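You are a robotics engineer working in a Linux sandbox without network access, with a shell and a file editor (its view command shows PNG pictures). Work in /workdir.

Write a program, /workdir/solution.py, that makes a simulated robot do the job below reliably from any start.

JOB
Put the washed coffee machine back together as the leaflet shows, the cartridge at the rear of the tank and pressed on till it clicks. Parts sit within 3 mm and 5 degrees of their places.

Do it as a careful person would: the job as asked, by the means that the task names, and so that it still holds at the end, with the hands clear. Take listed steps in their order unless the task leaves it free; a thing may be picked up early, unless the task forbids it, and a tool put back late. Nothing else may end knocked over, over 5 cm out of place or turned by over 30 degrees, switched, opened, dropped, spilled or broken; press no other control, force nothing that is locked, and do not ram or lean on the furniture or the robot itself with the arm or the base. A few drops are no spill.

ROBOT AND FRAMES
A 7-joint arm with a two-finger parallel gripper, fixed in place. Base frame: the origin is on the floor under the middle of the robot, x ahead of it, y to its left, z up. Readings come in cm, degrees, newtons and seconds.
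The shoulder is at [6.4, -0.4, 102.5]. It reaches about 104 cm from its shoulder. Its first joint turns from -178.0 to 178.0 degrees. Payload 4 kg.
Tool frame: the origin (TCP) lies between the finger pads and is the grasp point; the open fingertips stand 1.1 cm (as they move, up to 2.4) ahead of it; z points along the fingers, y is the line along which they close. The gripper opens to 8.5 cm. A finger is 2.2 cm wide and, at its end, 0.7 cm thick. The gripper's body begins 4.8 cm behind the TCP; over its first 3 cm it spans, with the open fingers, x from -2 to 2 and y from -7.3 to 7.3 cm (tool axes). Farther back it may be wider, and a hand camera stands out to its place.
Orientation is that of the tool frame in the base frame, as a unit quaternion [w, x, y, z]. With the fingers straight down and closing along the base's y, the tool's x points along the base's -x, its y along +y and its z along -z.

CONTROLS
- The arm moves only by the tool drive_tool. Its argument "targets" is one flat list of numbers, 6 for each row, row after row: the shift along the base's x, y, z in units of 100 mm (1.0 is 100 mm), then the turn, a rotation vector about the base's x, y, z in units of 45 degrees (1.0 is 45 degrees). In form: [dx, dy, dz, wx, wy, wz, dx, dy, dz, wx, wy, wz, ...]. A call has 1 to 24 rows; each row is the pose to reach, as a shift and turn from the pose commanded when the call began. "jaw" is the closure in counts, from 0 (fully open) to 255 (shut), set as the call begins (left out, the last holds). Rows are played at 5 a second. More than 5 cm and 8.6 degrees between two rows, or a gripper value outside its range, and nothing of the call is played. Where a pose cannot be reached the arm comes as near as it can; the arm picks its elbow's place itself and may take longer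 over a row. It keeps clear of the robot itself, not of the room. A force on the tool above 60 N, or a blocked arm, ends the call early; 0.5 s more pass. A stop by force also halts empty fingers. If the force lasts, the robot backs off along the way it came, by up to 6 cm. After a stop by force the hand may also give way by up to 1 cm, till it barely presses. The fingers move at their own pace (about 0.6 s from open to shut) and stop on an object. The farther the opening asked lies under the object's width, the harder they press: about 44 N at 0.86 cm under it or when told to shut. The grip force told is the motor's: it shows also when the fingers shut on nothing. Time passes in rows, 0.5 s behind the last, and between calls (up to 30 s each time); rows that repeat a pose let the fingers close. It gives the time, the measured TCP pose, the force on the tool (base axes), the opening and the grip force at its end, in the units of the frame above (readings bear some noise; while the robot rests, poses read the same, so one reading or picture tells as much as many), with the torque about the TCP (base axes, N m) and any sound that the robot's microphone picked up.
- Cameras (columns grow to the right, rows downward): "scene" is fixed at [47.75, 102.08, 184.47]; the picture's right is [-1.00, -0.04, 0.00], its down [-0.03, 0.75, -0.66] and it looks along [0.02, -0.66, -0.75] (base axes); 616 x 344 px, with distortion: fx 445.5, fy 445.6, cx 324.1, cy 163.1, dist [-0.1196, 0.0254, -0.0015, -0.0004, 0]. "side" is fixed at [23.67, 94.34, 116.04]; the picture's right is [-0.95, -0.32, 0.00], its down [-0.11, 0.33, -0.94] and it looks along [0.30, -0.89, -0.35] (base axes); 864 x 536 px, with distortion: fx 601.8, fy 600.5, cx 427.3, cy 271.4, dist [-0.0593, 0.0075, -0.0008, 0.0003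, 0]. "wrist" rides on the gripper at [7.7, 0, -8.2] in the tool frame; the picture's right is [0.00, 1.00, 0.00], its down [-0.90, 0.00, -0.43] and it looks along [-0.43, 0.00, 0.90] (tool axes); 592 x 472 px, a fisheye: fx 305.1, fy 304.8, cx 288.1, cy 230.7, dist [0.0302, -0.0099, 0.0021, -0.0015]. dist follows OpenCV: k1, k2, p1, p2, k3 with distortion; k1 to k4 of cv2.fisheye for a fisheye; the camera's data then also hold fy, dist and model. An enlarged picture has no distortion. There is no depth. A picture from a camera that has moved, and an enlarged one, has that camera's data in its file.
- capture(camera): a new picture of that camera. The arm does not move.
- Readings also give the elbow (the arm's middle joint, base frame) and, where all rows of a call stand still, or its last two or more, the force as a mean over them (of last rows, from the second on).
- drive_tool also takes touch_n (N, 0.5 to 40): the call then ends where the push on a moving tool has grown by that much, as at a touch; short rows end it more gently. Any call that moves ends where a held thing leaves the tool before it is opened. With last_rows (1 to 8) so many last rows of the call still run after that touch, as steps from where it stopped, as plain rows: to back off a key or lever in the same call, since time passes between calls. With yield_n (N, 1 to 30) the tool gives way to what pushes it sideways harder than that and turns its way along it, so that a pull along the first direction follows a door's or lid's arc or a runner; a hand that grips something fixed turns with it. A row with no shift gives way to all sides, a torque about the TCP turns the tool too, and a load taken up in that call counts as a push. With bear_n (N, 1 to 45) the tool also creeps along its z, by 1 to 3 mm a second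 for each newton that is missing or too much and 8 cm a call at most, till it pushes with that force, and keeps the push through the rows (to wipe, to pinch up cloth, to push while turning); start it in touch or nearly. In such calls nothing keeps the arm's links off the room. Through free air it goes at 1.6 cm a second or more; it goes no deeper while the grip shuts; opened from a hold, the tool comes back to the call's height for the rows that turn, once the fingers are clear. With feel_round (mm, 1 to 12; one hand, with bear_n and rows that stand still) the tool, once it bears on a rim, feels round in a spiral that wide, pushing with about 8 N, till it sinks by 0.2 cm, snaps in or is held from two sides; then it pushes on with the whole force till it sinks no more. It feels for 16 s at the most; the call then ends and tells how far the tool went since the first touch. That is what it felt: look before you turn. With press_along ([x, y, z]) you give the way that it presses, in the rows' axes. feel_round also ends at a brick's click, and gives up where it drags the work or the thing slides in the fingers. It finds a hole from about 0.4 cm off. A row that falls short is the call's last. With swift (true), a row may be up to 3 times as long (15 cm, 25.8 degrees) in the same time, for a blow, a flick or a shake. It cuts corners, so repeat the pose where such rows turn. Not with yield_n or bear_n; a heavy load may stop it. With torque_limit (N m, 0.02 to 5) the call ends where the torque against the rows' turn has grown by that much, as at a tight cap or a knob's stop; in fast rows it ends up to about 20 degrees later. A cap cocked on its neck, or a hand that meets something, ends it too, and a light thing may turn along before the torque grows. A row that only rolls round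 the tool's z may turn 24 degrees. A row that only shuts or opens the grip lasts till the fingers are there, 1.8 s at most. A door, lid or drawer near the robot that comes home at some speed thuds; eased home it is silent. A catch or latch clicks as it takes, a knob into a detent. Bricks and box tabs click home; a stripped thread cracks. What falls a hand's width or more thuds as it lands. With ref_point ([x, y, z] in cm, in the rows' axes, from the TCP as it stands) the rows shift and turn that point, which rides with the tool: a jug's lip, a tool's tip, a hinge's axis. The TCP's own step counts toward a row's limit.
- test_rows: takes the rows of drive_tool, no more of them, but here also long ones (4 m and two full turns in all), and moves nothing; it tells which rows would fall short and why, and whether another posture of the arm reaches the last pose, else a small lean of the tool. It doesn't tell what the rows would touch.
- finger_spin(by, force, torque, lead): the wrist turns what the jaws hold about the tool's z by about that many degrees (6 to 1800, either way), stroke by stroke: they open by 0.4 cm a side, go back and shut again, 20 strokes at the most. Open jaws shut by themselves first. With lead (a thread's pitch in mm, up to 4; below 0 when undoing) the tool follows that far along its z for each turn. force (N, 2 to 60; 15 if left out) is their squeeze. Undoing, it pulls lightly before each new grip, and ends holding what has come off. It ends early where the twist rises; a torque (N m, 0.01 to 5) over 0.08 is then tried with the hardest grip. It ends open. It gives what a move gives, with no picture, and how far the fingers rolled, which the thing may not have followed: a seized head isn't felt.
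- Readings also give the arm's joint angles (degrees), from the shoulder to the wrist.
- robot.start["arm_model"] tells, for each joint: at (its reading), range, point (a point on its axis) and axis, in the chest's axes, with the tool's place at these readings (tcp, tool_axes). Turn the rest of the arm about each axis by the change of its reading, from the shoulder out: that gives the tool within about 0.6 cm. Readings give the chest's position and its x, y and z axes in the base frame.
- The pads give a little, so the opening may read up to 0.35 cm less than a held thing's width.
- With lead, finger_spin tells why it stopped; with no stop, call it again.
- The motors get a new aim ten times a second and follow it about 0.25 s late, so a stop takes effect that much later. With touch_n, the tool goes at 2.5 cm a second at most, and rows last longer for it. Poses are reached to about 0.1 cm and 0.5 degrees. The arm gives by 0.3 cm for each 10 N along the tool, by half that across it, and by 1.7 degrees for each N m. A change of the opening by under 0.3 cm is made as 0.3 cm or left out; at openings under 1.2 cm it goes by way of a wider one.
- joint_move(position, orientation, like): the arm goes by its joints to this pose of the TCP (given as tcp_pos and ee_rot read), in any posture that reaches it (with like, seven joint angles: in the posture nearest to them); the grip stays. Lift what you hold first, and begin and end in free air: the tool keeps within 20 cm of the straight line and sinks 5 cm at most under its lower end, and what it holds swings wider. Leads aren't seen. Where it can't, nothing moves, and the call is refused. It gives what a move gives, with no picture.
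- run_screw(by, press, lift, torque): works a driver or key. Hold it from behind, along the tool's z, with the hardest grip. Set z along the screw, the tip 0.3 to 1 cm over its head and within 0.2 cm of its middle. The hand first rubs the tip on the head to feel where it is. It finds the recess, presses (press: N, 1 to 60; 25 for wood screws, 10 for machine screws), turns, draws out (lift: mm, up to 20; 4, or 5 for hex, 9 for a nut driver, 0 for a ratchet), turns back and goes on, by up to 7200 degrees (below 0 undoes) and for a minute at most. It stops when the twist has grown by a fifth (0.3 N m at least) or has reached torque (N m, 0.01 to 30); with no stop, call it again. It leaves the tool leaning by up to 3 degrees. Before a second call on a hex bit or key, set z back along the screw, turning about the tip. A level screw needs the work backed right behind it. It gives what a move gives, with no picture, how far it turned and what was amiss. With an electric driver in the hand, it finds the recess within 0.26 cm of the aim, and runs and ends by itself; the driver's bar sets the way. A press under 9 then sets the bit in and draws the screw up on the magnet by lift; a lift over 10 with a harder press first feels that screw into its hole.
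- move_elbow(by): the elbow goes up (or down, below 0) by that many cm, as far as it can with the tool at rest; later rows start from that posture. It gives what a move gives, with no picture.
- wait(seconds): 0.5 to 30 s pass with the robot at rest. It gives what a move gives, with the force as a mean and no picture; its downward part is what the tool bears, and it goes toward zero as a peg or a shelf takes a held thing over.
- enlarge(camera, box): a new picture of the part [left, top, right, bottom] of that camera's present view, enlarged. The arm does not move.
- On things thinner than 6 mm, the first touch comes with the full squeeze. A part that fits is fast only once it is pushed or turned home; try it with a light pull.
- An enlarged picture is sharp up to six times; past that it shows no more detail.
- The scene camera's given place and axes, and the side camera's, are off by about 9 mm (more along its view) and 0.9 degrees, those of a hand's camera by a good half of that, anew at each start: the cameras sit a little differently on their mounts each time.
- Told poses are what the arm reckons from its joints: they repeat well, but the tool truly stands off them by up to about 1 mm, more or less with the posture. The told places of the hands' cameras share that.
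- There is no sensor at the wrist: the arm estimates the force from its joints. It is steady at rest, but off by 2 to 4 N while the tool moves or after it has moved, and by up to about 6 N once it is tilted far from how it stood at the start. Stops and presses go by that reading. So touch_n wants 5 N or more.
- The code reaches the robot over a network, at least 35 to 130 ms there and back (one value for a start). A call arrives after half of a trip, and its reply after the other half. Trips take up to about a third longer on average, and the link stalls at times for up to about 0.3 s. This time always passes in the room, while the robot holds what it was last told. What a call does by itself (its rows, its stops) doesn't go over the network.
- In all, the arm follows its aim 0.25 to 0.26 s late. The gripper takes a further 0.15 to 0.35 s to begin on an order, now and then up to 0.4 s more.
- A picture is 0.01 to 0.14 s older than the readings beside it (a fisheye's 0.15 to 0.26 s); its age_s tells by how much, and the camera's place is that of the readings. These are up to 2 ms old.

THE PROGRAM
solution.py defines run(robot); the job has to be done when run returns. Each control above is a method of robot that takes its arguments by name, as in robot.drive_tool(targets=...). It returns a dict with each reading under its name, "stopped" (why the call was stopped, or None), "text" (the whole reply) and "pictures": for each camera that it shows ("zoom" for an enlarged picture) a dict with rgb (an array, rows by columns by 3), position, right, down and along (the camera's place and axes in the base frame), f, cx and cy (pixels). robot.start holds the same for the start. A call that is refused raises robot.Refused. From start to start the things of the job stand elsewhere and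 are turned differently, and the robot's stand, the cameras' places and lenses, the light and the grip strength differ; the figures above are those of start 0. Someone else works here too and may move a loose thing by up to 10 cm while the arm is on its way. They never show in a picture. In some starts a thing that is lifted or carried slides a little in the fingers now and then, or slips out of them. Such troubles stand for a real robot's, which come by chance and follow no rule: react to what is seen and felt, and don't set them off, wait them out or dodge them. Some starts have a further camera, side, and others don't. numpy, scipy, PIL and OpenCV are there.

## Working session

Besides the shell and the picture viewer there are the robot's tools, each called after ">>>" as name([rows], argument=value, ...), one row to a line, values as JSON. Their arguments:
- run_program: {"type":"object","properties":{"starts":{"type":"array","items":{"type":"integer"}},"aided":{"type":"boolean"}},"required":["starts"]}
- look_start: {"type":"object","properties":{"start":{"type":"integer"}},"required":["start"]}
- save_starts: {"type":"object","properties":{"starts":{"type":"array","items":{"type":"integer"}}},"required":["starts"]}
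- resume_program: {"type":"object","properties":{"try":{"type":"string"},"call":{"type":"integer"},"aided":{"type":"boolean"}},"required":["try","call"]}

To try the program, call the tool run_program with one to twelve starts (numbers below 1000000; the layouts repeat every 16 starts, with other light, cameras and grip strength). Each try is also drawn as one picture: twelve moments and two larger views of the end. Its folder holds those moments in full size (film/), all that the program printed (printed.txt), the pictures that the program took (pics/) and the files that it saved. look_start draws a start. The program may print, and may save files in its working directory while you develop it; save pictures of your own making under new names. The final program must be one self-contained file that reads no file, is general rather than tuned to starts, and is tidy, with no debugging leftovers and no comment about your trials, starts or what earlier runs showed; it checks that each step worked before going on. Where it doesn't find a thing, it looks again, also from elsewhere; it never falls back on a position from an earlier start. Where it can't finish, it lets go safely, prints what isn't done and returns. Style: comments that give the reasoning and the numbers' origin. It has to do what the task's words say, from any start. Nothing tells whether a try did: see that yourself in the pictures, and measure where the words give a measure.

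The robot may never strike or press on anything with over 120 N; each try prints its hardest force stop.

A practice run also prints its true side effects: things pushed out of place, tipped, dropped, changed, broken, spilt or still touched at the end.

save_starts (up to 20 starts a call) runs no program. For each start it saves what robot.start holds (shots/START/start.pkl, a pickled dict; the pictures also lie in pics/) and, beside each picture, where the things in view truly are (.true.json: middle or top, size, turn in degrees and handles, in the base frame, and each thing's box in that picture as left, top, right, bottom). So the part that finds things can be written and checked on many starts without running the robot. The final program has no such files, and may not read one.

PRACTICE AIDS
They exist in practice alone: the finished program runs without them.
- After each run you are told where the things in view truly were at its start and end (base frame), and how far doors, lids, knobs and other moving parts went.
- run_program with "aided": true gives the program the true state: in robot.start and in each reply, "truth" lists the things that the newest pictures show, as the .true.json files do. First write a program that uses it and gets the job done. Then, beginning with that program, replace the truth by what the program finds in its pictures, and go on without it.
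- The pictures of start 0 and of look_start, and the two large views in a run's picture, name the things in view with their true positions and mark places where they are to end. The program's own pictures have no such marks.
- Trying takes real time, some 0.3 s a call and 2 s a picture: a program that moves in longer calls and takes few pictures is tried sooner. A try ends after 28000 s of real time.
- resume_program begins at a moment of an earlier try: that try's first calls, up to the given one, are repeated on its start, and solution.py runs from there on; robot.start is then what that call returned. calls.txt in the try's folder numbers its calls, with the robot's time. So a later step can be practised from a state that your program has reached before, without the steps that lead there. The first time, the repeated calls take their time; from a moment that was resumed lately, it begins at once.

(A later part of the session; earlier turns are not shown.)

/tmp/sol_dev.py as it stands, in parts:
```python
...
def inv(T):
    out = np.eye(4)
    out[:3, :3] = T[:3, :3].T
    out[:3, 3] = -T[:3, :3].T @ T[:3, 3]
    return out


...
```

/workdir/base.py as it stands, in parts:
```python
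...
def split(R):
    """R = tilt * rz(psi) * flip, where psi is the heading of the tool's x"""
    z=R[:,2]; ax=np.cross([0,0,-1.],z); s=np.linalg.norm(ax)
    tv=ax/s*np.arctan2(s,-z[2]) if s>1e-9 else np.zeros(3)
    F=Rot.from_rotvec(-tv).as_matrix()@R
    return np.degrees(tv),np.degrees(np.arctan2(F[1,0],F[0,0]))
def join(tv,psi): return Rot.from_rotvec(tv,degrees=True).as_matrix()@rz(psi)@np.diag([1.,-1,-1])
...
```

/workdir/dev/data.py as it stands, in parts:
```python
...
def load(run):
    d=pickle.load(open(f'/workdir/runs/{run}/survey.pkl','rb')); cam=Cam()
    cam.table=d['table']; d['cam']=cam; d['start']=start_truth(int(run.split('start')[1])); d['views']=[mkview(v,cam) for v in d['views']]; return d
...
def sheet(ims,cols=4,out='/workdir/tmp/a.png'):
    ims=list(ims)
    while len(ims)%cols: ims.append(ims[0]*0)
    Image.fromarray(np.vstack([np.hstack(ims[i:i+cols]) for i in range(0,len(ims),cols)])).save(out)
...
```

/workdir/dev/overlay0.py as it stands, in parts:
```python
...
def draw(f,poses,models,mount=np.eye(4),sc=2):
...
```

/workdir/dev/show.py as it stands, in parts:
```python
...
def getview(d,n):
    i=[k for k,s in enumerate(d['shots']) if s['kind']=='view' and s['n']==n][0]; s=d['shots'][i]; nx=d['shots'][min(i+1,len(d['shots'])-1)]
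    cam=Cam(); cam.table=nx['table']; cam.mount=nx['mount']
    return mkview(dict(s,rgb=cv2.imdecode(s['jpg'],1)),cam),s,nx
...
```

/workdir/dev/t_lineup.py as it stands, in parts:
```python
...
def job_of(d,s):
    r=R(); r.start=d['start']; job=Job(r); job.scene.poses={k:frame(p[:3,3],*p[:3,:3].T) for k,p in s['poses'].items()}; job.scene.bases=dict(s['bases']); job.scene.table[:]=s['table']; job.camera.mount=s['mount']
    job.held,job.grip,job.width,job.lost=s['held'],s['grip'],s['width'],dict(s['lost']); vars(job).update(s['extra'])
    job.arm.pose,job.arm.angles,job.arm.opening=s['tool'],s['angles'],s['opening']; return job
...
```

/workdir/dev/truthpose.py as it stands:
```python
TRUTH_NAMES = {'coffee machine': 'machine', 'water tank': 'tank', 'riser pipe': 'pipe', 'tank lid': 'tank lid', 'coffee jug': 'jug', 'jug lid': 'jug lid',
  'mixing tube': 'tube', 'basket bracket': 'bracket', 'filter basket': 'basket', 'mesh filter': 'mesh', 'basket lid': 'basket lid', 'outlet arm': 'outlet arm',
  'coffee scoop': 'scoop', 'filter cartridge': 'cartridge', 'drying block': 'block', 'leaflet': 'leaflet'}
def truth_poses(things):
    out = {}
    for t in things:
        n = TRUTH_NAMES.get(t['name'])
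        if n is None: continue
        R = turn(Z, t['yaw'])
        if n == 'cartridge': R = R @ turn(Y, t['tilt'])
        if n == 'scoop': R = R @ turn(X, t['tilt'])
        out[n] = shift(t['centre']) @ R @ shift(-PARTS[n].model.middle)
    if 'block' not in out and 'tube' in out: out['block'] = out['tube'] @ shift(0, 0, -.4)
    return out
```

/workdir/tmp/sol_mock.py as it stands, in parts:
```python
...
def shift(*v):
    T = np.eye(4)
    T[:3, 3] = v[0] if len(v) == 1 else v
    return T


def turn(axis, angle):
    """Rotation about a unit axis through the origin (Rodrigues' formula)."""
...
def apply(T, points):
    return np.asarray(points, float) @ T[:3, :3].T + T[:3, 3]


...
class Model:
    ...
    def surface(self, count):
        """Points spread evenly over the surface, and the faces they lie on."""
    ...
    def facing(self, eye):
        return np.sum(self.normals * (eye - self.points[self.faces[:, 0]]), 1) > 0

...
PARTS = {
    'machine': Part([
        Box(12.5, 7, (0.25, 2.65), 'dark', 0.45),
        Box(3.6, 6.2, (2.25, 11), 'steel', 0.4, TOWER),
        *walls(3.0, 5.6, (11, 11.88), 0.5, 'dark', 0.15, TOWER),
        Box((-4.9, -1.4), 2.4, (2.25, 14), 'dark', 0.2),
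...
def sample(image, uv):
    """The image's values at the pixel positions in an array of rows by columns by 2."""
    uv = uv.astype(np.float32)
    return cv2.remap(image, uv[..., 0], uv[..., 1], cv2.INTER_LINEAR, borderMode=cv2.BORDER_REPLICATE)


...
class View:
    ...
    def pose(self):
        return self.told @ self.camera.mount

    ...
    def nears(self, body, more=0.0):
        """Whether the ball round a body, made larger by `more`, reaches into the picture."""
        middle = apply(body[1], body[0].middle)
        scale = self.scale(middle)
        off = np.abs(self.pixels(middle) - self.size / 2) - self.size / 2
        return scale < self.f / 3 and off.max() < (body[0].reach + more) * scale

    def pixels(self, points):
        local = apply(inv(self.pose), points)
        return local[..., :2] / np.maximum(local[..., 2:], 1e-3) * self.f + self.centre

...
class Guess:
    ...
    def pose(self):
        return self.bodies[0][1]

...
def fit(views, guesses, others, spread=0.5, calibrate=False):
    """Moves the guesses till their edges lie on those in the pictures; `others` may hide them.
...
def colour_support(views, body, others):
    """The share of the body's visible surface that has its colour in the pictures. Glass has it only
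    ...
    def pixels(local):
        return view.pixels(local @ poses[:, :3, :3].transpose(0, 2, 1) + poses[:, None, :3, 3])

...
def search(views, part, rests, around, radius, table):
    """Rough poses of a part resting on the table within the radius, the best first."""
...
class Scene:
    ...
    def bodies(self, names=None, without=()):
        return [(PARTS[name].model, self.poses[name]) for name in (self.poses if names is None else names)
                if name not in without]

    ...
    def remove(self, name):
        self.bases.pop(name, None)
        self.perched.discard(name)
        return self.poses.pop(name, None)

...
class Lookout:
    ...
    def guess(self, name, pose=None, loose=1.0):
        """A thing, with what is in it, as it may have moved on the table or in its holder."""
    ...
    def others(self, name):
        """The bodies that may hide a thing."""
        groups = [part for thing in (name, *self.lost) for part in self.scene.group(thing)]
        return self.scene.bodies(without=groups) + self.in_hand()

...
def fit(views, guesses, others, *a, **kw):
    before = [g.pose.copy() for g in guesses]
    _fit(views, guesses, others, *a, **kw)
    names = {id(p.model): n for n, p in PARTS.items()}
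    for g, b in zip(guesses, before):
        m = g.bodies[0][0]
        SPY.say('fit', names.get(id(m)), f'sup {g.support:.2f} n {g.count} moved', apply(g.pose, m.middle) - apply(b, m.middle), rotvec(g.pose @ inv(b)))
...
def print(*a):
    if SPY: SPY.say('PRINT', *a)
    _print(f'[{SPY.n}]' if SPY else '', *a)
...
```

```bash
cd /workdir; W=210 ./lg 030_start1142 108 142 'open_to|joint|fit machine|travel|view|fit tank' | head -90
```

```text
[ 108 220.0] . drive 4 [62.63 32.7 83.75] F [ 0.3 -0.4 -1.4] w 1.28 q [29 58 -1 51 1 71 28] 
[ 109 220.0] > refit_held
[ 109 220.0] fit cartridge sup 0.77 n 215 moved [-0. -0.02 0.01] [0.05 0.01 0.01]
[ 109 220.0] fit cartridge sup 0.78 n 216 moved [-0.02 -0.04 -0.01] [ 0.27 -0.09 0.17]
[ 109 220.0] < refit_held True cartridge: d[ 0.07 0.01 -0. ] yaw 0.0 tilt 0.1/0 (0.0s)
[ 109 220.0] < take cartridge: d[ 0.07 0.01 -0. ] yaw 0.0 tilt 0.1/0; machine: d[-0.01 0.06 0. ] yaw -0.5 tilt 0.0/0 (0.8s)
[ 109 220.0] > put cartridge
[ 109 220.0] > next_step
[ 109 220.0] < next_step machine[0 c1.1] grips [-0.11 -0.01 6.05]a90w1.3/c0.0 (0.1s)
[ 110 221.7] . drive 3 [62.68 32.68 90.15] F [-0.2 -0.6 -0.4] w 1.28 q [29 55 -2 45 1 80 28] 
[ 111 223.1] . drive 3 [62.62 32.66 96.07] F [ 0.1 -1. -1. ] w 1.28 q [29 54 -2 37 1 90 28] 
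[ 114 227.4] . drive 3 [ 64.05 9.07 108.06] F [-0.8 -0.5 -1.5] w 1.28 q [ 9 41 0 40 0 99 6] 
[ 116 228.6] < refit 0.19238389739267048 machine: d[ 0.12 -0.06 0. ] yaw -0.4 tilt 0.0/0 (0.1s)
[ 117 228.6] fit jug sup 0.80 n 167 moved [ 0.01 -0.08 -0. ] [ 0. -0. 0.19]
[ 117 228.6] fit bracket sup 0.75 n 134 moved [ 0.08 -0.01 -0. ] [0. 0. 0.18]
[ 117 228.6] fit mesh sup 0.73 n 90 moved [ 0.08 -0.03 -0. ] [0. 0. 0.06]
[ 117 228.6] fit scoop sup 0.65 n 30 moved [-0. 0.04 0. ] [ 0. -0. 0.46]
[ 117 228.6] fit outlet arm sup 0.67 n 39 moved [ 0.04 -0.06 -0. ] [-0. 0. -0.43]
[ 118 229.7] . drive 1 {'touch_n': 12.0} [ 64.53 2. 104.73] F [ 1.4 -0.7 0.2] w 1.28 q [ 2 40 0 47 0 93 0] 
[ 118 229.7] > line_up cartridge
[ 119 229.7] > refit_held
[ 119 229.7] fit cartridge sup 0.78 n 202 moved [0. 0.01 0. ] [ 0.04 -0.13 0.01]
[ 119 229.7] fit cartridge sup 0.78 n 201 moved [-0.02 0.01 -0.03] [ 0.08 -0.36 0.12]
[ 119 229.7] < refit_held True cartridge: d[ 0.1 0.01 -0.02] yaw 0.0 tilt 0.4/0 (0.0s)
[ 119 229.7] < refit 0.13959739967532137 machine: d[ 0.07 -0.01 0. ] yaw -0.2 tilt 0.0/0 (0.1s)
[ 119 229.7] > settle tank
[ 119 229.7] < settle 0.8431449842296868 tank: d[0.08 0.03 0. ] yaw 0.3 tilt 0.0/0 (0.0s)
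[ 119 229.7] < line_up None cartridge: d[ 0.1 0.01 -0.02] yaw 0.0 tilt 0.4/0; tank: d[0.08 0.03 0. ] yaw 0.3 tilt 0.0/0 (0.2s)
[ 120 231.1] . drive 3 [ 64.58 1.77 104.76] F [1. 0.4 0.4] w 1.28 q [ 2 40 0 48 0 92 1] 
[ 120 231.1] > lower cartridge
[ 121 236.5] . drive 24 {'touch_n': 7.0} [64.58 1.85 98.98] F [ 0.3 -0.4 -0.5] w 1.28 q [ 2 41 0 57 0 82 0] 
[ 122 240.8] . drive 19 {'touch_n': 7.0} [64.61 1.79 94.66] F [ 0.2 -0.2 4.7] w 1.28 q [ 1 42 0 62 0 76 1] 
[ 123 242.5] . drive 9 {'touch_n': 7.0} [64.61 1.91 94.65] F [-0.2 -0.7 2.1] w 1.28 q [ 2 42 0 62 0 76 0] TOUCH@5
[ 123 242.5] < lower 0 (0.0s)
[ 123 242.5] > press
[ 124 244.7] . drive 8 {'bear_n': 12, 'press_along': [0, 0, -1]} [64.62 1.89 94.5 ] F [-1.79 -0.34 9.73] w 1.28 q [ 2 42 0 62 0 75 0] 
[ 125 246.8] . drive 8 {'bear_n': 17, 'press_along': [0, 0, -1]} [64.74 1.88 94.47] F [-2.52 -0.54 15.9 ] w 1.28 q [ 2 42 0 62 0 75 0] 
[ 126 249.0] . drive 8 {'bear_n': 22, 'press_along': [0, 0, -1]} [64.82 1.88 94.32] F [-2.36 -0.5 20.21] w 1.28 q [ 2 42 0 63 0 74 0] 
[ 127 251.2] . drive 8 {'bear_n': 27, 'press_along': [0, 0, -1]} [64.96 1.91 94.24] F [-1.56 -0.27 25.59] w 1.28 q [ 2 42 0 63 0 74 0] 
[ 128 267.9] . drive 8 {'bear_n': 33, 'press_along': [0, 0, -1], 'feel_round': 4} [64.96 1.84 94.28] F [ 0.89 -0.32 7.57] w 1.28 q [ 2 43 0 62 0 76 1] 
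[ 129 270.1] . drive 8 {'bear_n': 39, 'press_along': [0, 0, -1]} [65.33 1.92 93.51] F [-0.82 -2.01 27.8 ] w 1.28 q [ 2 43 0 64 1 72 0] 
[ 130 272.2] . drive 8 {'bear_n': 45, 'press_along': [0, 0, -1]} [65.37 1.9 93.37] F [-4.51 -3.59 43.03] w 1.28 q [ 2 43 0 64 0 72 0] 
[ 131 274.4] . drive 8 {'bear_n': 5, 'press_along': [0, 0, -1]} [65.16 1.92 93.39] F [ 4.13 -2.83 12.39] w 1.28 q [ 2 43 0 63 0 73 0] 
[ 131 274.4] < press False (0.0s)
[ 132 279.3] . drive 13 {'touch_n': 20} [ 64.33 1.91 103.1 ] F [ 0. -0.3 -2.4] w 1.28 q [ 2 41 0 49 0 91 1] 
[ 132 279.3] <! put Trouble("the cartridge doesn't click")
[ 132 279.3] PRINT Trying again: the cartridge doesn't click.
[ 132 279.3] > put cartridge
[ 132 279.3] > next_step
[ 132 279.3] < next_step t[0 c0.1] t[0 c0.0] machine[0 c1.1] grips [-0.09 -0.01 4.79]a90w1.3/c0.0 [0. 0. 6.1]a90w1.3/c0.0 (1.3s)
[ 133 281.8] . drive 2 [ 64.3 1.92 103.9 ] F [ 0.1 0.1 -2.7] w 1.28 q [ 2 41 0 48 0 93 1] 
[ 134 283.8] . drive 5 [ 63.55 1.85 118.95] F [ 0. -0.5 -2.3] w 1.28 q [ 2 40 0 21 -1 113 1] 
[ 138 290.0] fit bracket sup 0.46 n 117 moved [-0.09 0.07 -0. ] [ 0. 0. -0.99]
[ 138 290.0] fit mesh sup 0.50 n 71 moved [-0.11 0.05 -0. ] [ 0. -0. -0.07]
[ 138 290.0] fit scoop sup 0.71 n 52 moved [-0.02 -0.03 -0. ] [-0. 0. -0.29]
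[ 138 290.0] fit outlet arm sup 0.58 n 64 moved [ 0.11 -0.14 0. ] [0. 0. 0.3]
[ 139 296.5] . drive 6 {'touch_n': 12.0} [54.57 2.66 84.5 ] F [ 0.6 -1.3 -1.9] w 1.28 q [ 2 37 -2 95 2 49 56] TOUCH@5
[ 140 297.9] . drive 4 [54.56 2.62 86.48] F [ 0.3 -0.3 -3.4] w 1.28 q [ 2 35 -2 94 2 52 56] 
[ 140 297.9] <! put Trouble('the hand met something on its way down')
[ 140 297.9] PRINT Trying again: the hand met something on its way down.
[ 141 299.6] . drive 5 [54.56 2.65 98.81] F [ 0.3 -0.1 -2.3] w 1.28 q [ 1 27 -3 82 2 71 56] 
```

```bash
cd /workdir; grep -n "outlet" runs/030_start1128/log.txt | grep -v "fit outlet" | cut -c1-190 | head -20; grep "fit outlet" runs/030_start1128/log.txt | awk '{n=$2; s=$0; sub(/.*sup /,"",s); split(s,a," "); if(a[1]>0.42) print}' | cut -c1-130 | head -30
```

```text
168:[  35   64.7]  > find outlet arm
184:[  35   64.7]  < find True outlet arm: d[ 31.03 -92.14  -0.1 ] yaw -136.0 tilt 0.0/0 (1.3s)
1713:[ 534 1009.7] > take outlet arm
1714:[ 534 1009.7]  > tell_ends outlet arm
1730:[ 539 1021.7]   <! refit Trouble('the outlet arm is not where it was')
1731:[ 539 1021.7]  <! tell_ends Trouble('the outlet arm is not where it was')
1732:[ 539 1021.7] <! take Trouble('the outlet arm is not where it was')
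1733:[ 539 1021.7] PRINT Trying again: the outlet arm is not where it was.
1739:[ 543 1029.2] > find_in_holder outlet arm
1740:[ 543 1029.2] < find_in_holder False outlet arm: d[ 30.99 -92.1   -0.09] yaw -136.0 tilt 0.0/0 (0.0s)
1741:[ 543 1029.2] > find outlet arm
1766:[ 543 1029.2] < find False outlet arm: d[ 30.99 -92.1   -0.09] yaw -136.0 tilt 0.0/0 (0.7s)
1776:[ 550 1043.0] > find_in_holder outlet arm
1777:[ 550 1043.0] < find_in_holder False outlet arm: d[ 30.99 -92.1   -0.09] yaw -136.0 tilt 0.0/0 (0.0s)
1778:[ 550 1043.0] > find outlet arm
1799:[ 550 1043.0] < find False outlet arm: d[ 30.99 -92.1   -0.09] yaw -136.0 tilt 0.0/0 (1.4s)
1812:[ 559 1058.1] > find outlet arm
1862:[ 559 1058.1] < find False outlet arm: d[ 30.99 -92.1   -0.09] yaw -136.0 tilt 0.0/0 (38.2s)
1887:[ 577 1110.0] > find outlet arm
1903:[ 577 1110.0] < find False outlet arm: d[ 30.99 -92.1   -0.09] yaw -136.0 tilt 0.0/0 (3.1s)
[  35   64.7]   fit outlet arm sup 0.49 n 64 moved [ 0.83 -1.83  0.  ] [ 0.   -0.   -7.51]
[  35   64.7]   fit outlet arm sup 0.52 n 64 moved [ 0.01 -0.15 -0.  ] [-0.  -0.  -1.1]
[  35   64.7]   fit outlet arm sup 0.52 n 65 moved [ 0.   -0.02  0.  ] [-0.   -0.    0.13]
[  35   64.7]   fit outlet arm sup 0.51 n 14 moved [ 0.46 -0.29  0.  ] [ 0.   -0.   -0.92]
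[  35   64.7]   fit outlet arm sup 0.52 n 14 moved [ 0.13 -0.08  0.  ] [ 0.   -0.   -0.11]
[  35   64.7]   fit outlet arm sup 0.50 n 271 moved [ 0.05 -0.66 -0.  ] [0.   0.   5.17]
[  35   64.7]   fit outlet arm sup 0.49 n 272 moved [-0.01  0.05 -0.  ] [-0.    0.    0.39]
[  35   64.7]   fit outlet arm sup 0.60 n 57 moved [ 0.17 -0.17 -0.  ] [ 0.   -0.   -1.04]
[  35   64.7]   fit outlet arm sup 0.60 n 56 moved [ 0.07 -0.03 -0.  ] [-0.   -0.    0.05]
[  35   64.7]  fit outlet arm sup 0.53 n 76 moved [-0.04  0.03  0.01] [ 0.    0.   -0.02]
[ 397  712.5]   fit outlet arm sup 0.52 n 48 moved [-0.05 -0.4  -0.  ] [ 0.   -0.   -0.02]
[ 426  771.9]   fit outlet arm sup 0.48 n 35 moved [ 0.06 -0.32  0.  ] [0.   0.   0.46]
[ 539 1021.7]   > refit outlet arm
[ 539 1021.7]    fit outlet arm sup 0.44 n 161 moved [ 0.2  -0.29  0.  ] [ 0.   -0.    1.02]
[ 539 1021.7]    fit outlet arm sup 0.43 n 157 moved [-0.52 -0.3  -0.  ] [ 0.   -0.   -3.66]
[ 543 1029.2]  fit outlet arm sup 0.44 n 87 moved [0.02 0.15 0.  ] [-0.   -0.    0.14]
[ 543 1029.2]  fit outlet arm sup 0.44 n 87 moved [0.03 0.   0.  ] [-0.   -0.   -0.01]
[ 543 1029.2]  fit outlet arm sup 0.44 n 87 moved [ 0.35  0.31 -0.  ] [-0.    0.    7.49]
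[ 543 1029.2]  fit outlet arm sup 0.44 n 87 moved [0.01 0.   0.  ] [-0.   -0.    0.06]
[ 543 1029.2]  fit outlet arm sup 0.43 n 94 moved [-0.37  0.02 -0.  ] [-0.   -0.    0.31]
[ 543 1029.2]  fit outlet arm sup 0.43 n 94 moved [-0.01 -0.   -0.  ] [-0.   -0.    0.03]
[ 543 1029.2]  fit outlet arm sup 0.44 n 82 moved [0.42 1.4  0.  ] [-0.   -0.    0.06]
[ 543 1029.2]  fit outlet arm sup 0.44 n 81 moved [-0.  0.  0.] [-0. -0.  0.]
[ 543 1029.2]  fit outlet arm sup 0.45 n 97 moved [ 0.08  0.46 -0.  ] [-0.    0.    0.13]
[ 543 1029.2]  fit outlet arm sup 0.43 n 96 moved [ 0.16 -0.   -0.  ] [0.   0.   0.04]
[ 550 1043.0]  fit outlet arm sup 0.43 n 275 moved [ 0.2  -1.05 -0.  ] [-0.   -0.   -0.07]
[ 550 1043.0]  fit outlet arm sup 0.43 n 273 moved [-0.03  0.   -0.  ] [-0. -0.  0.]
[ 550 1043.0]  fit outlet arm sup 0.43 n 244 moved [ 0.27  0.17 -0.  ] [-0.   -0.   -0.11]
[ 550 1043.0]  fit outlet arm sup 0.43 n 245 moved [ 0.34  0.   -0.  ] [-0.   -0.    0.03]
[ 559 1058.1]  fit outlet arm sup 0.44 n 74 moved [-0.06  0.21 -0.16] [3.5  0.42 0.23]
```

```bash
cd /workdir; grep -n "^\[ 12[7-9]\|^\[ 13[01]" runs/030_start1142/log.txt | cut -c1-260 | head; sed -n 120,135p runs/030_start1142/calls.txt | cut -c1-250; cd dev; python3 show.py 030_start1142 119 137 138 144; cp ../tmp/a.png ../tmp/b.png; python3 show.py 030_start1128 1-36 -s 2>&1 | tail -3
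```

```text
438:[ 127  251.2]   . drive 8 {'bear_n': 27, 'press_along': [0, 0, -1]} [64.96  1.91 94.24] F [-1.56 -0.27 25.59] w 1.28 q [ 2 42  0 63  0 74  0]  
439:[ 128  267.9]   . drive 8 {'bear_n': 33, 'press_along': [0, 0, -1], 'feel_round': 4} [64.96  1.84 94.28] F [ 0.89 -0.32  7.57] w 1.28 q [ 2 43  0 62  0 76  1]  
440:[ 129  270.1]   . drive 8 {'bear_n': 39, 'press_along': [0, 0, -1]} [65.33  1.92 93.51] F [-0.82 -2.01 27.8 ] w 1.28 q [ 2 43  0 64  1 72  0]  
441:[ 130  272.2]   . drive 8 {'bear_n': 45, 'press_along': [0, 0, -1]} [65.37  1.9  93.37] F [-4.51 -3.59 43.03] w 1.28 q [ 2 43  0 64  0 72  0]  
442:[ 131  274.4]   . drive 8 {'bear_n': 5, 'press_along': [0, 0, -1]} [65.16  1.92 93.39] F [ 4.13 -2.83 12.39] w 1.28 q [ 2 43  0 63  0 73  0]  
443:[ 131  274.4]  < press False (0.0s)
120 231.1 s drive_tool
121 236.5 s drive_tool
122 240.8 s drive_tool
123 242.5 s drive_tool
124 244.7 s drive_tool
125 246.8 s drive_tool
126 249.0 s drive_tool
127 251.2 s drive_tool
128 267.9 s drive_tool
129 270.1 s drive_tool
130 272.2 s drive_tool
131 274.4 s drive_tool
132 279.3 s drive_tool
133 281.8 s drive_tool
134 283.8 s drive_tool
135 286.4 s joint_move
usage: show.py [-h] [-c C] [-s S] [-b] [-p] run n [n ...]
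show.py: error: argument -s: expected one argumentTraceback (most recent call last):
  File "/workdir/dev/show.py", line 23, in <module>
    v,s,nx=getview(d,n); st=s if a.b or nx['held']!=s['held'] else nx
           ~~~~~~~^^^^^
  File "/workdir/dev/show.py", line 9, in getview
    i=[k for k,s in enumerate(d['shots']) if s['kind']=='view' and s['n']==n][0]; s=d['shots'][i]; nx=d['shots'][min(i+1,len(d['shots'])-1)]
      ~~~~~~~~~~~~~~~~~~~~~~~~~~~~~~~~~~~~~~~~~~~~~~~~~~~~~~~~~~~~~~~~~~~~~~~^^^
IndexError: list index out of range
```

View /workdir/tmp/b.png

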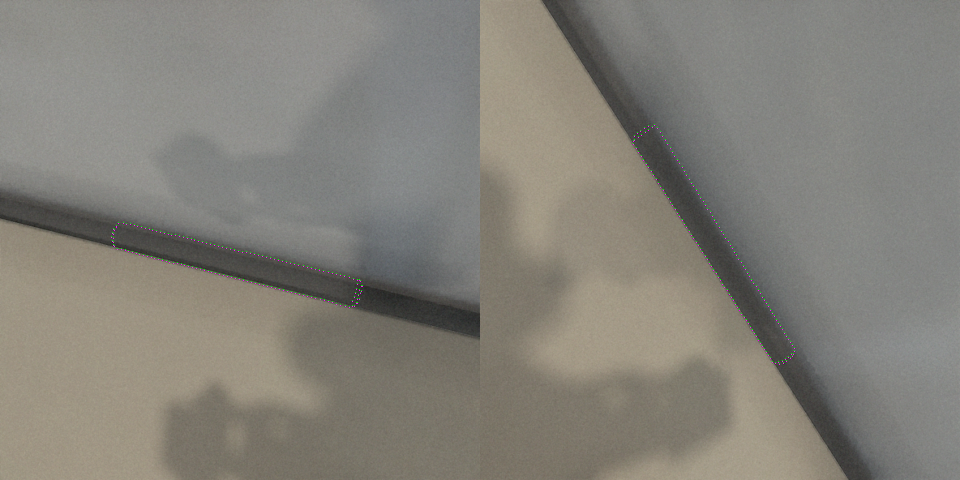

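View /workdir/tmp/a.png

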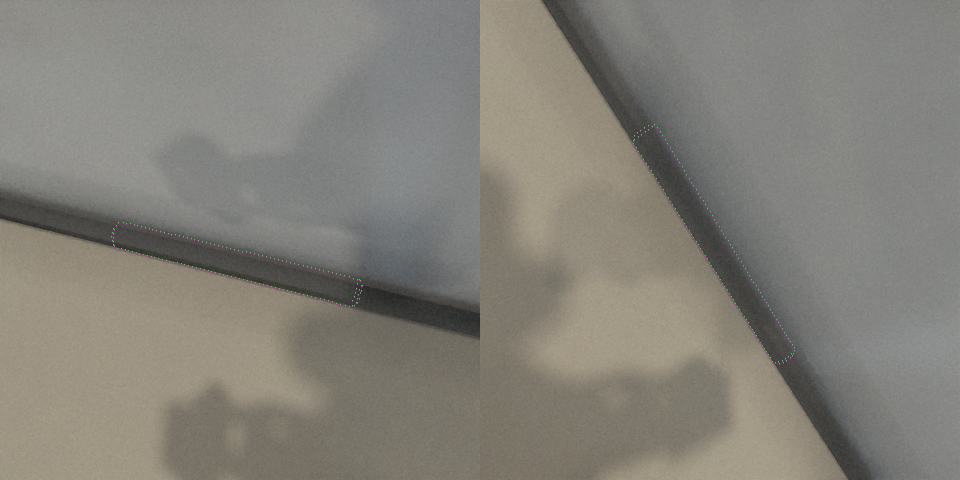

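```bash
cd /workdir; cat dev/show.py | head -40; grep " view " runs/030_start1142/log.txt | awk '{print $NF}' | tr '\n' ' '; echo;  grep " view " runs/030_start1128/log.txt | awk '{print $NF}' | head -14 | tr '\n' ' '; grep " view " runs/030_start1128/log.txt | awk '{print $NF}' | tail -26 | tr '\n' ' '
```

```text
"""show.py RUN n1 n2 ... : views (by call number) with the scene as believed just after them"""
from data import *
import argparse
ap=argparse.ArgumentParser(); ap.add_argument('run'); ap.add_argument('n',nargs='+'); ap.add_argument('-c',type=int,default=3); ap.add_argument('-s',type=int,default=500); ap.add_argument('-b',action='store_true'); ap.add_argument('-p',action='store_true')
def loadrun(run):
    run=glob.glob(f'/workdir/runs/{run}*')[0] if not os.path.isdir(f'/workdir/runs/{run}') else f'/workdir/runs/{run}'
    return pickle.load(open(run+'/shots.pkl','rb'))
def getview(d,n):
    i=[k for k,s in enumerate(d['shots']) if s['kind']=='view' and s['n']==n][0]; s=d['shots'][i]; nx=d['shots'][min(i+1,len(d['shots'])-1)]
    cam=Cam(); cam.table=nx['table']; cam.mount=nx['mount']
    return mkview(dict(s,rgb=cv2.imdecode(s['jpg'],1)),cam),s,nx
def bodies_of(st,tool):
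    b=[(PARTS[k].model,p) for k,p in st['poses'].items()]
    if st['held']: b.append((PARTS[st['held']].model,tool@inv(st['grip'])))
    return b
if __name__=='__main__':
    a=ap.parse_args(); d=loadrun(a.run); ns=[]
    for x in a.n:
        if '-' in x: lo,hi=map(int,x.split('-')); ns+=[s['n'] for s in d['shots'] if s['kind']=='view' and lo<=s['n']<=hi]
        else: ns.append(int(x))
    ims=[]
    for n in ns:
        v,s,nx=getview(d,n); st=s if a.b or nx['held']!=s['held'] else nx
        b=[x for x in bodies_of(st,v.tool) if v.nears(x)]
        im=draw(v,[] if a.p else b,size=a.s); cv2.putText(im,str(n),(5,20),0,.6,(255,255,0),2); ims.append(im)
    sheet(ims,min(a.c,len(ims)))
4 7 10 13 16 19 22 25 29 33 37 40 43 44 46 48 52 58 59 61 67 72 73 74 76 78 82 86 88 94 99 100 101 103 105 109 116 117 119 138 145 150 156 160 163 166 170 173 179 184 187 190 193 197 203 
4 7 10 13 16 19 22 25 29 32 35 38 41 42 525 526 528 534 539 543 546 550 553 556 559 562 565 568 571 574 577 580 583 587 590 593 596 599 602 605 
```

```bash
cd /workdir/dev; python3 show.py 030_start1142 119 138 145 -s 420 -p; cp ../tmp/a.png ../tmp/b.png; python3 show.py 030_start1128 4 7 10 13 16 19 -s 450 -p
```

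```text
(no output)
```

View /workdir/tmp/b.png

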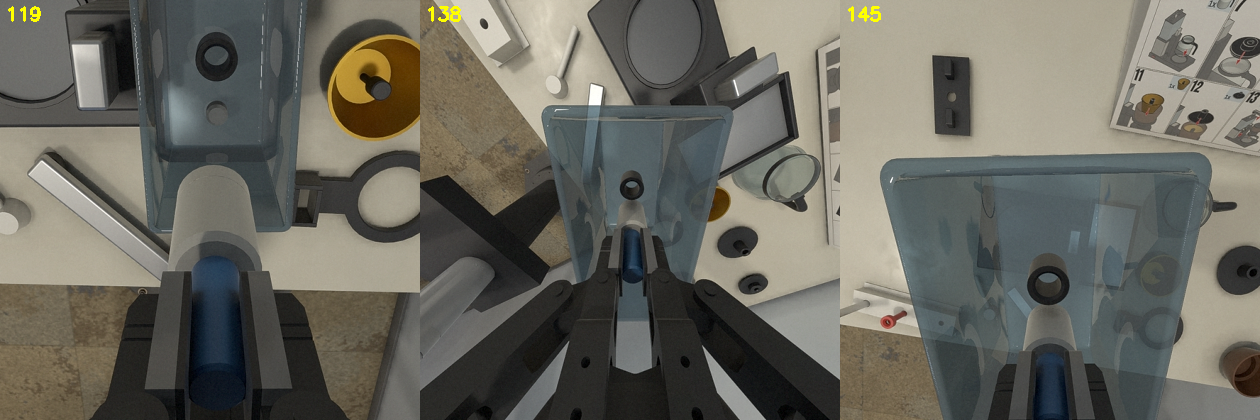

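View /workdir/tmp/a.png

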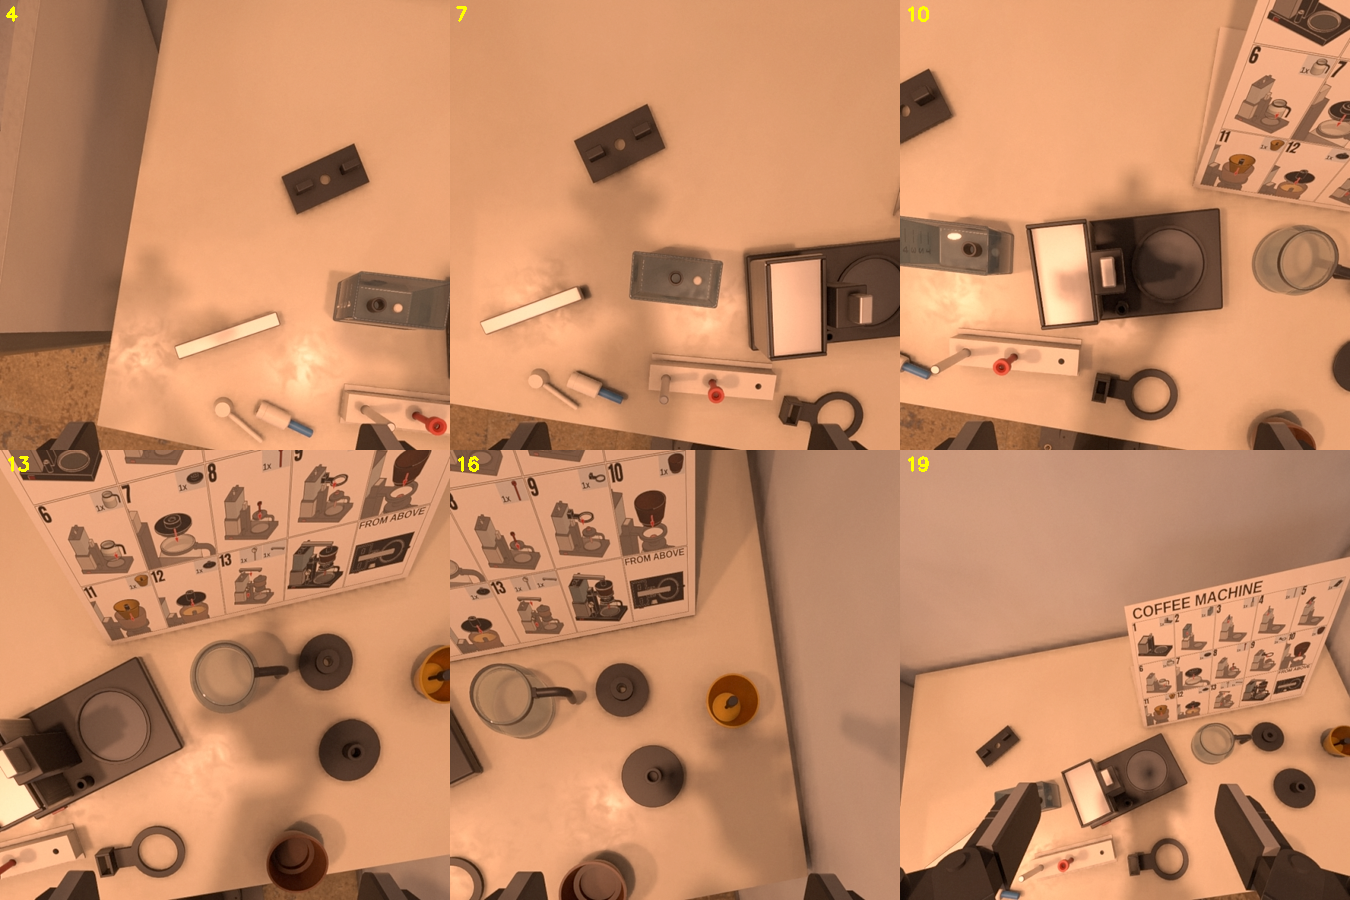

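```bash
cd /workdir; cat > dev/t_click.py <<'EOF'
import glob,re
for f in sorted(glob.glob('/workdir/runs/02[3-9]_*/log.txt')+glob.glob('/workdir/runs/03*/log.txt')):
    L=open(f).read().split('\n')
    for i,l in enumerate(L):
        if '> press' in l:
            prev=[x for x in L[i-4:i] if '. drive' in x][-1]
            P=lambda x:[float(v) for v in re.search(r' \[([-0-9. ]*)\] F',x)[1].split()]
            p0=P(prev); out=[]
            for x in L[i+1:i+12]:
                if '< press' in x: break
                if '. drive' not in x: continue
                p=P(x); F=re.search(r'F \[([-0-9. ]*)\]',x)[1].split()[2]
                out.append(f"{p0[2]-p[2]:.2f}/{float(F):.0f}"+('*' if 'snap' in x else ''))
            print(f[14:17],f[23:27],' '.join(out),'drift %.2f'%((p[0]-p0[0])**2+(p[1]-p0[1])**2)**.5)
EOF
python3 dev/t_click.py | tail -52
```

```text
023 1030 0.12/10 0.29/16 0.72/19* 0.71/7 drift 0.01
023 1034 0.09/10 0.18/16 0.58/19* 0.58/7 drift 0.10
023 1037 0.16/9 0.30/15 0.76/19* 0.75/7 drift 0.03
024 1029 0.14/10 0.31/15 0.74/20* 0.73/7 drift 0.12
024 1031 0.13/10 0.18/16 0.31/21 0.83/24* 0.82/7 drift 0.11
024 1032 0.16/10 0.19/16 0.35/20 0.40/25 0.36/8 1.18/28* 1.17/9 drift 0.48
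024 1033 0.11/10 0.19/16 0.35/20 0.77/24* 0.76/8 drift 0.23
024 1035 0.21/9 0.73/13* 0.72/7 drift 0.09
024 1036 0.23/9 0.71/14* 0.70/7 drift 0.04
024 1038 0.12/9 0.17/16 0.32/21 0.76/25* 0.75/8 drift 0.20
024 1039 0.02/10 0.03/16 0.04/21 0.06/25 0.86/11* 0.96/4 drift 0.95
024 1040 0.14/10 0.17/16 0.35/20 0.37/25 0.32/8 0.90/28* 0.88/11 drift 0.27
024 1041 0.10/10 0.17/15 0.34/20 0.40/25 0.35/9 0.87/28* 0.85/10 drift 0.46
025 1042 0.10/10 0.15/16 0.30/21 0.37/25 0.33/9 0.81/31* 0.79/9 drift 0.50
025 1043 0.27/8 0.74/14* 0.71/7 drift 0.23
025 1044 0.10/10 0.34/15 0.73/20* 0.72/8 drift 0.04
025 1045 0.09/10 0.24/16 0.72/19* 0.72/6 drift 0.06
025 1046 0.10/10 0.14/16 0.32/20 0.83/24* 0.82/8 drift 0.12
025 1047 0.10/10 0.14/15 0.31/20 0.75/24* 0.74/8 drift 0.04
025 1049 0.08/10 0.13/16 0.29/20 0.36/25 0.30/8 0.79/29* 0.77/11 drift 0.33
025 1051 0.06/10 0.17/15 0.56/19* 0.55/8 drift 0.16
025 1055 0.11/10 0.28/15 0.74/19* 0.73/8 drift 0.01
028 1107 0.22/9 0.73/14* 0.72/6 drift 0.11
028 1110 0.18/10 0.66/14* 0.66/5 drift 0.03
028 1111 0.11/10 0.28/15 0.77/19* 0.76/7 drift 0.10
028 1113 0.07/10 0.24/16 0.73/19* 0.72/7 drift 0.05
028 1114 0.09/10 0.13/16 0.28/21 0.35/25 0.34/9 0.88/30* 0.87/10 drift 0.49
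028 1115 0.12/9 0.19/15 0.36/20 0.41/25 0.72/16* 0.73/4 drift 0.18
028 1116 0.12/9 0.18/15 0.34/20 0.43/25 1.17/14* 1.18/4 drift 0.32
028 1117 0.13/10 0.56/14* 0.55/7 drift 0.02
028 1118 0.12/10 0.27/15 0.37/20 0.79/24* 0.78/8 drift 0.14
028 1119 0.11/10 0.15/16 0.29/20 0.34/26 0.31/10 0.94/28* 0.93/11 drift 0.01
029 1120 0.05/10 0.26/15 0.67/19* 0.66/7 drift 0.04
029 1121 0.07/10 0.12/15 0.32/20 0.36/26 0.31/8 0.81/29* 0.77/12 drift 0.41
029 1122 0.02/11 0.46/15* 0.46/6 drift 0.05
029 1123 0.10/10 0.18/15 0.36/20 0.46/25 0.51/10 1.20/28 1.22/44 1.16/15* drift 0.42
029 1124 0.19/9 0.24/15 0.40/20 0.92/24* 0.88/9 drift 0.05
029 1126 0.09/10 0.17/16 0.30/20 0.36/26 0.37/8 0.90/29* 0.89/10 drift 0.60
029 1127 0.22/10 0.33/15 0.74/20* 0.73/7 drift 0.08
029 1129 0.12/10 0.29/15 0.33/21 0.78/24* 0.78/8 drift 0.10
029 1131 0.14/10 0.19/16 0.33/20 0.46/25 0.79/16* 0.79/4 drift 0.12
029 1135 0.15/9 0.19/16 0.33/20 0.41/26 0.33/8 0.92/28* 0.90/11 drift 0.26
030 1125 0.14/10 0.17/16 0.33/20 0.37/26 0.31/8 0.90/30* 0.88/10 drift 0.32
030 1128 0.12/10 0.26/15 0.32/21 0.79/24* 0.78/8 drift 0.07
030 1130 0.13/10 0.30/15 0.72/19* 0.72/7 drift 0.11
030 1132 0.15/10 0.34/15 0.77/20* 0.78/8 drift 0.13
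030 1133 0.23/9 0.73/14* 0.73/6 drift 0.12
030 1134 0.10/10 0.31/15 0.71/19* 0.70/7 drift 0.07
030 1139 0.12/10 0.16/15 0.34/20 0.40/25 0.40/10 0.98/28* 0.95/12 drift 0.37
030 1142 0.15/10 0.18/16 0.33/20 0.41/26 0.37/8 1.14/28 1.28/43 1.26/12 drift 0.55
030 1143 0.10/10 0.55/14* 0.54/6 drift 0.10
030 1147 0.15/9 0.31/15 0.37/20 0.78/24* 0.76/9 drift 0.15
```

```bash
cd /workdir; grep -n "snap\|heard" runs/030_start1142/log.txt | cut -c1-300; grep -n "^\[ 13[2-4].*drive" runs/030_start1142/log.txt | cut -c1-300;  grep -A11 "> press" runs/029_start1123/log.txt | cut -c1-220; grep -A10 "> press" runs/024_start1032/log.txt | cut -c1-220
```

```text
444:[ 132  279.3]  . drive 13 {'touch_n': 20} [ 64.33   1.91 103.1 ] F [ 0.  -0.3 -2.4] w 1.28 q [ 2 41  0 49  0 91  1]  
451:[ 133  281.8]   . drive 2  [ 64.3    1.92 103.9 ] F [ 0.1  0.1 -2.7] w 1.28 q [ 2 41  0 48  0 93  1]  
452:[ 134  283.8]   . drive 5  [ 63.55   1.85 118.95] F [ 0.  -0.5 -2.3] w 1.28 q [  2  40   0  21  -1 113   1]  
[ 115  241.1]  > press
[ 116  243.3]   . drive 8 {'bear_n': 12, 'press_along': [0, 0, -1]} [63.94 36.24 95.32] F [ 1.76 -1.51  9.66] w 1.29 q [ 19  35 -10  91 -30  20  49]  
[ 117  245.5]   . drive 8 {'bear_n': 17, 'press_along': [0, 0, -1]} [63.94 36.29 95.24] F [ 1.39 -2.05 15.3 ] w 1.29 q [ 18  35 -11  91 -30  18  50]  
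[ 118  247.7]   . drive 8 {'bear_n': 22, 'press_along': [0, 0, -1]} [64.1  36.38 95.06] F [ 1.17 -1.85 20.16] w 1.29 q [ 18  36 -12  91 -31  17  50]  
[ 119  249.9]   . drive 8 {'bear_n': 27, 'press_along': [0, 0, -1]} [64.23 36.45 94.96] F [ 1.54 -1.45 25.09] w 1.29 q [ 17  36 -13  92 -31  16  51]  
[ 120  266.7]   . drive 8 {'bear_n': 33, 'press_along': [0, 0, -1], 'feel_round': 4} [64.21 36.47 94.91] F [ 2.13 -0.88  9.83] w 1.29 q [ 18  36 -11  90 -28  19  48]  
[ 121  268.9]   . drive 8 {'bear_n': 39, 'press_along': [0, 0, -1]} [64.49 36.82 94.22] F [ 0.29 -2.44 27.51] w 1.29 q [ 15  38 -16  92 -29  14  51]  
[ 122  271.1]   . drive 8 {'bear_n': 45, 'press_along': [0, 0, -1]} [64.51 36.85 94.2 ] F [-2.81 -4.27 43.5 ] w 1.29 q [ 15  38 -16  92 -29  14  51]  
[ 123  273.4]   . drive 8 {'bear_n': 5, 'press_along': [0, 0, -1]} [64.19 36.55 94.26] F [ 3.41 -1.25 14.68] w 1.29 q [ 18  37 -12  90 -28  18  48]  [('heard', 'snap')]
[ 123  273.4]  < press True (0.0s)
[ 123  273.4]  > straighten
[ 124  273.4]   view 124
[ 117  245.3]  > press
[ 118  247.6]   . drive 8 {'bear_n': 12, 'press_along': [0, 0, -1]} [61.91  9.86 94.55] F [ 0.41 -0.27  9.97] w 1.28 q [ 9 40 -1 68  1 73  6]  
[ 119  249.7]   . drive 8 {'bear_n': 17, 'press_along': [0, 0, -1]} [61.91  9.86 94.52] F [-0.78 -0.53 15.52] w 1.28 q [ 9 40 -1 68  1 73  6]  
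[ 120  251.9]   . drive 8 {'bear_n': 22, 'press_along': [0, 0, -1]} [61.98  9.9  94.36] F [-1.71 -0.76 20.45] w 1.28 q [ 9 40 -1 68  1 72  6]  
[ 121  254.1]   . drive 8 {'bear_n': 27, 'press_along': [0, 0, -1]} [62.11  9.97 94.31] F [-0.9  -0.7  25.45] w 1.28 q [ 9 40 -1 68  1 72  6]  
[ 122  270.9]   . drive 8 {'bear_n': 33, 'press_along': [0, 0, -1], 'feel_round': 4} [62.1  10.01 94.35] F [0.46 0.21 8.03] w 1.28 q [ 9 40 -1 67  1 73  6]  
[ 123  273.1]   . drive 8 {'bear_n': 39, 'press_along': [0, 0, -1]} [62.4  10.16 93.53] F [-2.66 -1.12 28.36] w 1.28 q [ 9 40 -2 69  1 70  6]  [('heard', 'snap')]
[ 124  275.3]   . drive 8 {'bear_n': 5, 'press_along': [0, 0, -1]} [62.36 10.12 93.54] F [3.52 0.66 9.47] w 1.28 q [ 9 40 -2 68  1 71  6]  
[ 124  275.3]  < press True (0.0s)
[ 124  275.3]  > straighten
[ 125  275.3]   view 125
```

```bash
cd /workdir/dev; cat > t_o1128.py <<'EOF'
from t_lineup import *
d=pickle.load(open('/workdir/runs/030_start1128/shots.pkl','rb'))
part=PARTS['outlet arm']; model=part.model
def V(ns,at=None):
    vs=[getview(d,n) for n in ns]; job=job_of(d,getview(d,at or ns[-1])[1]); views=[v for v,_,_ in vs]
    for v in views: v.camera=job.camera
    return job,views
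for ns,at in (([4],38),([7],38),([4,7,10,13,16,19],38),([562,565,568,571,574,577],None),([590,593,596,599,602,605],None)):
    job,views=V(ns,at); mir=job.scene.remove('outlet arm'); others=job.others('outlet arm')
    true=shift(51.3,44.0,job.scene.height)@turn(Z,120)@part.rests[0]
    g=job.guess('outlet arm',true); fit(views,[g],others,0.3)
    print(ns,'sup %.2f n %d col %.2f'%(g.support,g.count,colour_support(views,g.bodies[0],others)),g.pose[:3,3])
    if len(ns)==1:
        v=views[0]; pts,face=model.surface(300); seen=model.facing(apply(inv(g.pose),v.pose[:3,3]))[face]&(model.normals[face][:,2]>0.9); uv=v.pixels(apply(g.pose,pts[seen]))[None]
        print('   tone',np.percentile(sample(v.tone,uv)[0],[20,50,80],axis=0).T.round(3).tolist(),np.percentile(sample(v.rgb,uv)[0],[20,50,80],axis=0).tolist())
    else:
        r=search(views,part,part.rests[:1],job.scene.table[:3,3],70,job.scene.table)
        print('   rank',[i for i,p in enumerate(r) if np.linalg.norm(apply(p,model.middle)-apply(true,model.middle))<1.5][:4],len(r))
        if at:
            g=job.guess('outlet arm',mir); fit(views,[g],others,0.3); print('   mirage sup %.2f n %d col %.2f'%(g.support,g.count,colour_support(views,g.bodies[0],others)),g.pose[:3,3],apply(inv(job.scene.table),g.pose[:3,3]))
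            sheet([draw(v,g.bodies,size=450) for v in views if v.nears(g.bodies[0])],3)
EOF
python3 t_o1128.py; ls; sed -n 1,30p t_col.py
```

```text
[4] sup 0.65 n 63 col 0.09 [54.42 37.85 73.91]
   tone [[0.201, 0.309, 0.332], [-0.274, -0.244, -0.142], [0.084, 0.094, 0.104]] [[253.2, 190.0, 138.6], [255.0, 214.0, 158.0], [255.0, 219.0, 162.0]]
[7] sup 0.66 n 64 col 0.06 [54.53 37.91 73.91]
   tone [[0.254, 0.367, 0.391], [-0.282, -0.256, -0.176], [0.096, 0.106, 0.127]] [[251.8, 196.2, 149.8], [255.0, 215.0, 159.0], [255.0, 220.0, 167.4]]
[4, 7, 10, 13, 16, 19] sup 0.72 n 126 col 0.06 [54.75 38.09 73.91]
   rank [57, 68] 168
   mirage sup 0.59 n 56 col 0.50 [ 75.81 -46.24  73.91] [47.68  7.41  0.  ]
[562, 565, 568, 571, 574, 577] sup 0.68 n 135 col 0.05 [54.45 37.77 73.91]
   rank [44, 51, 63, 67] 157
[590, 593, 596, 599, 602, 605] sup 0.72 n 121 col 0.07 [54.47 38.04 73.91]
   rank [60, 80, 86] 163
carry.py
data.py
dims.py
dropnear.py
dropper.py
e1.py
ed.py
ends.py
errs.py
fit2.pkl
fit3.pkl
fit3.py
fitdims.py
grip_rect.py
inhand.py
leaf.py
leaflets.pkl
mem.sh
mock.py
ov.py
overlay0.py
resume.py
room.py
show.py
shuffle.py
spy.py
t_any.py
t_any2.py
t_arm.py
t_arm2.py
t_blid.py
t_blk.py
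t_blk2.py
t_cart.py
t_click.py
t_col.py
t_come.py
t_count.py
t_dbg.py
t_dist.py
t_drop.py
t_edges.py
t_ends.py
t_faint.py
t_falls.py
t_far.py
t_find.py
t_fit.py
t_fk.py
t_grain.py
t_held.py
t_held2.py
t_held3.py
t_hist.py
t_inland.py
t_leaf.py
t_leaf2.py
t_lean.py
t_lens.py
t_lens2.py
t_light.py
t_lineup.py
t_m.py
t_map.py
t_margin.py
t_mount.py
t_mount2.py
t_neigh.py
t_nogrip.py
t_o1128.py
t_p1115.py
t_pads.py
t_pads2.py
t_pads3.py
t_plan.py
t_press.py
t_route.py
t_sc15.py
t_scoopmap.py
t_scoopview.py
t_search.py
t_stack.py
t_sup.py
t_survey.py
t_table.py
t_tank.py
t_track.py
t_true.py
t_why.py
t_why2.py
truthpose.py
util.py
verd.py
x_pads.py
x_survey.py
from data import *
exec(open('truthpose.py').read())
import json
fits=pickle.load(open('/workdir/tmp/fits.pkl','rb'))
stats={}
for run in RUNS:
    d=load(run); T=d['truth']; s=int(run.split('start')[1])
    th={}
    for f in glob.glob(f'/workdir/shots/{s}/pics/*.true.json'):
        for t in json.load(open(f))['things']: th[t['name']]=t
    P0=truth_poses(th.values())['machine']; m=PARTS['machine'].model
    if s in (0,6,7):
        for v in d['views'][:12]:
            r=[fit([v],[(m,P)],[],[1,1,.5,0,0,2],P,.6)[1] for P in (P0,T['machine'])]
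            print(s,v.kind,np.round(r,2),np.round(np.linalg.norm(v.tool[:3,3]-apply(P0,m.middle)),1),np.round(v.tool[:3,3]-P0[:3,3]))
        continue
    d['cam'].mount,res=fits[run]
    B={n:(PARTS[n].model,p) for n,p in res.items()}
    for v in d['views']:
        tone=tones(v.rgb)
        g=np.stack(np.meshgrid(np.arange(-58,59,1.),np.arange(-33,34,1.),[0]),-1).reshape(-1,3); g=apply(d['table'],g); g=g[v.shows(g)]
        ref=table_tone(sample(tone,v.pixels(g)[None])[0])
        g=g[v.shows(g,list(B.values())+[(PARTS['leaflet'].model,T['leaflet'])]*('leaflet' in T) if 'leaflet' in T else list(B.values()))]
        stats.setdefault('table',[]).append(sample(tone,v.pixels(g[::5])[None])[0]-ref)
        for n,(model,p) in B.items():
            pts,face=model.surface(300); w=apply(p,pts); ok=model.facing(apply(inv(p),v.pose[:3,3]))[face]
            ok[ok]=v.shows(w[ok],list(B.values()))
            if not ok.any(): continue
            t=sample(tone,v.pixels(w[ok])[None])[0]-ref
            for c in set(model.colours[face[ok]]): stats.setdefault(c+':'+n,[]).append(t[model.colours[face[ok]]==c])
```

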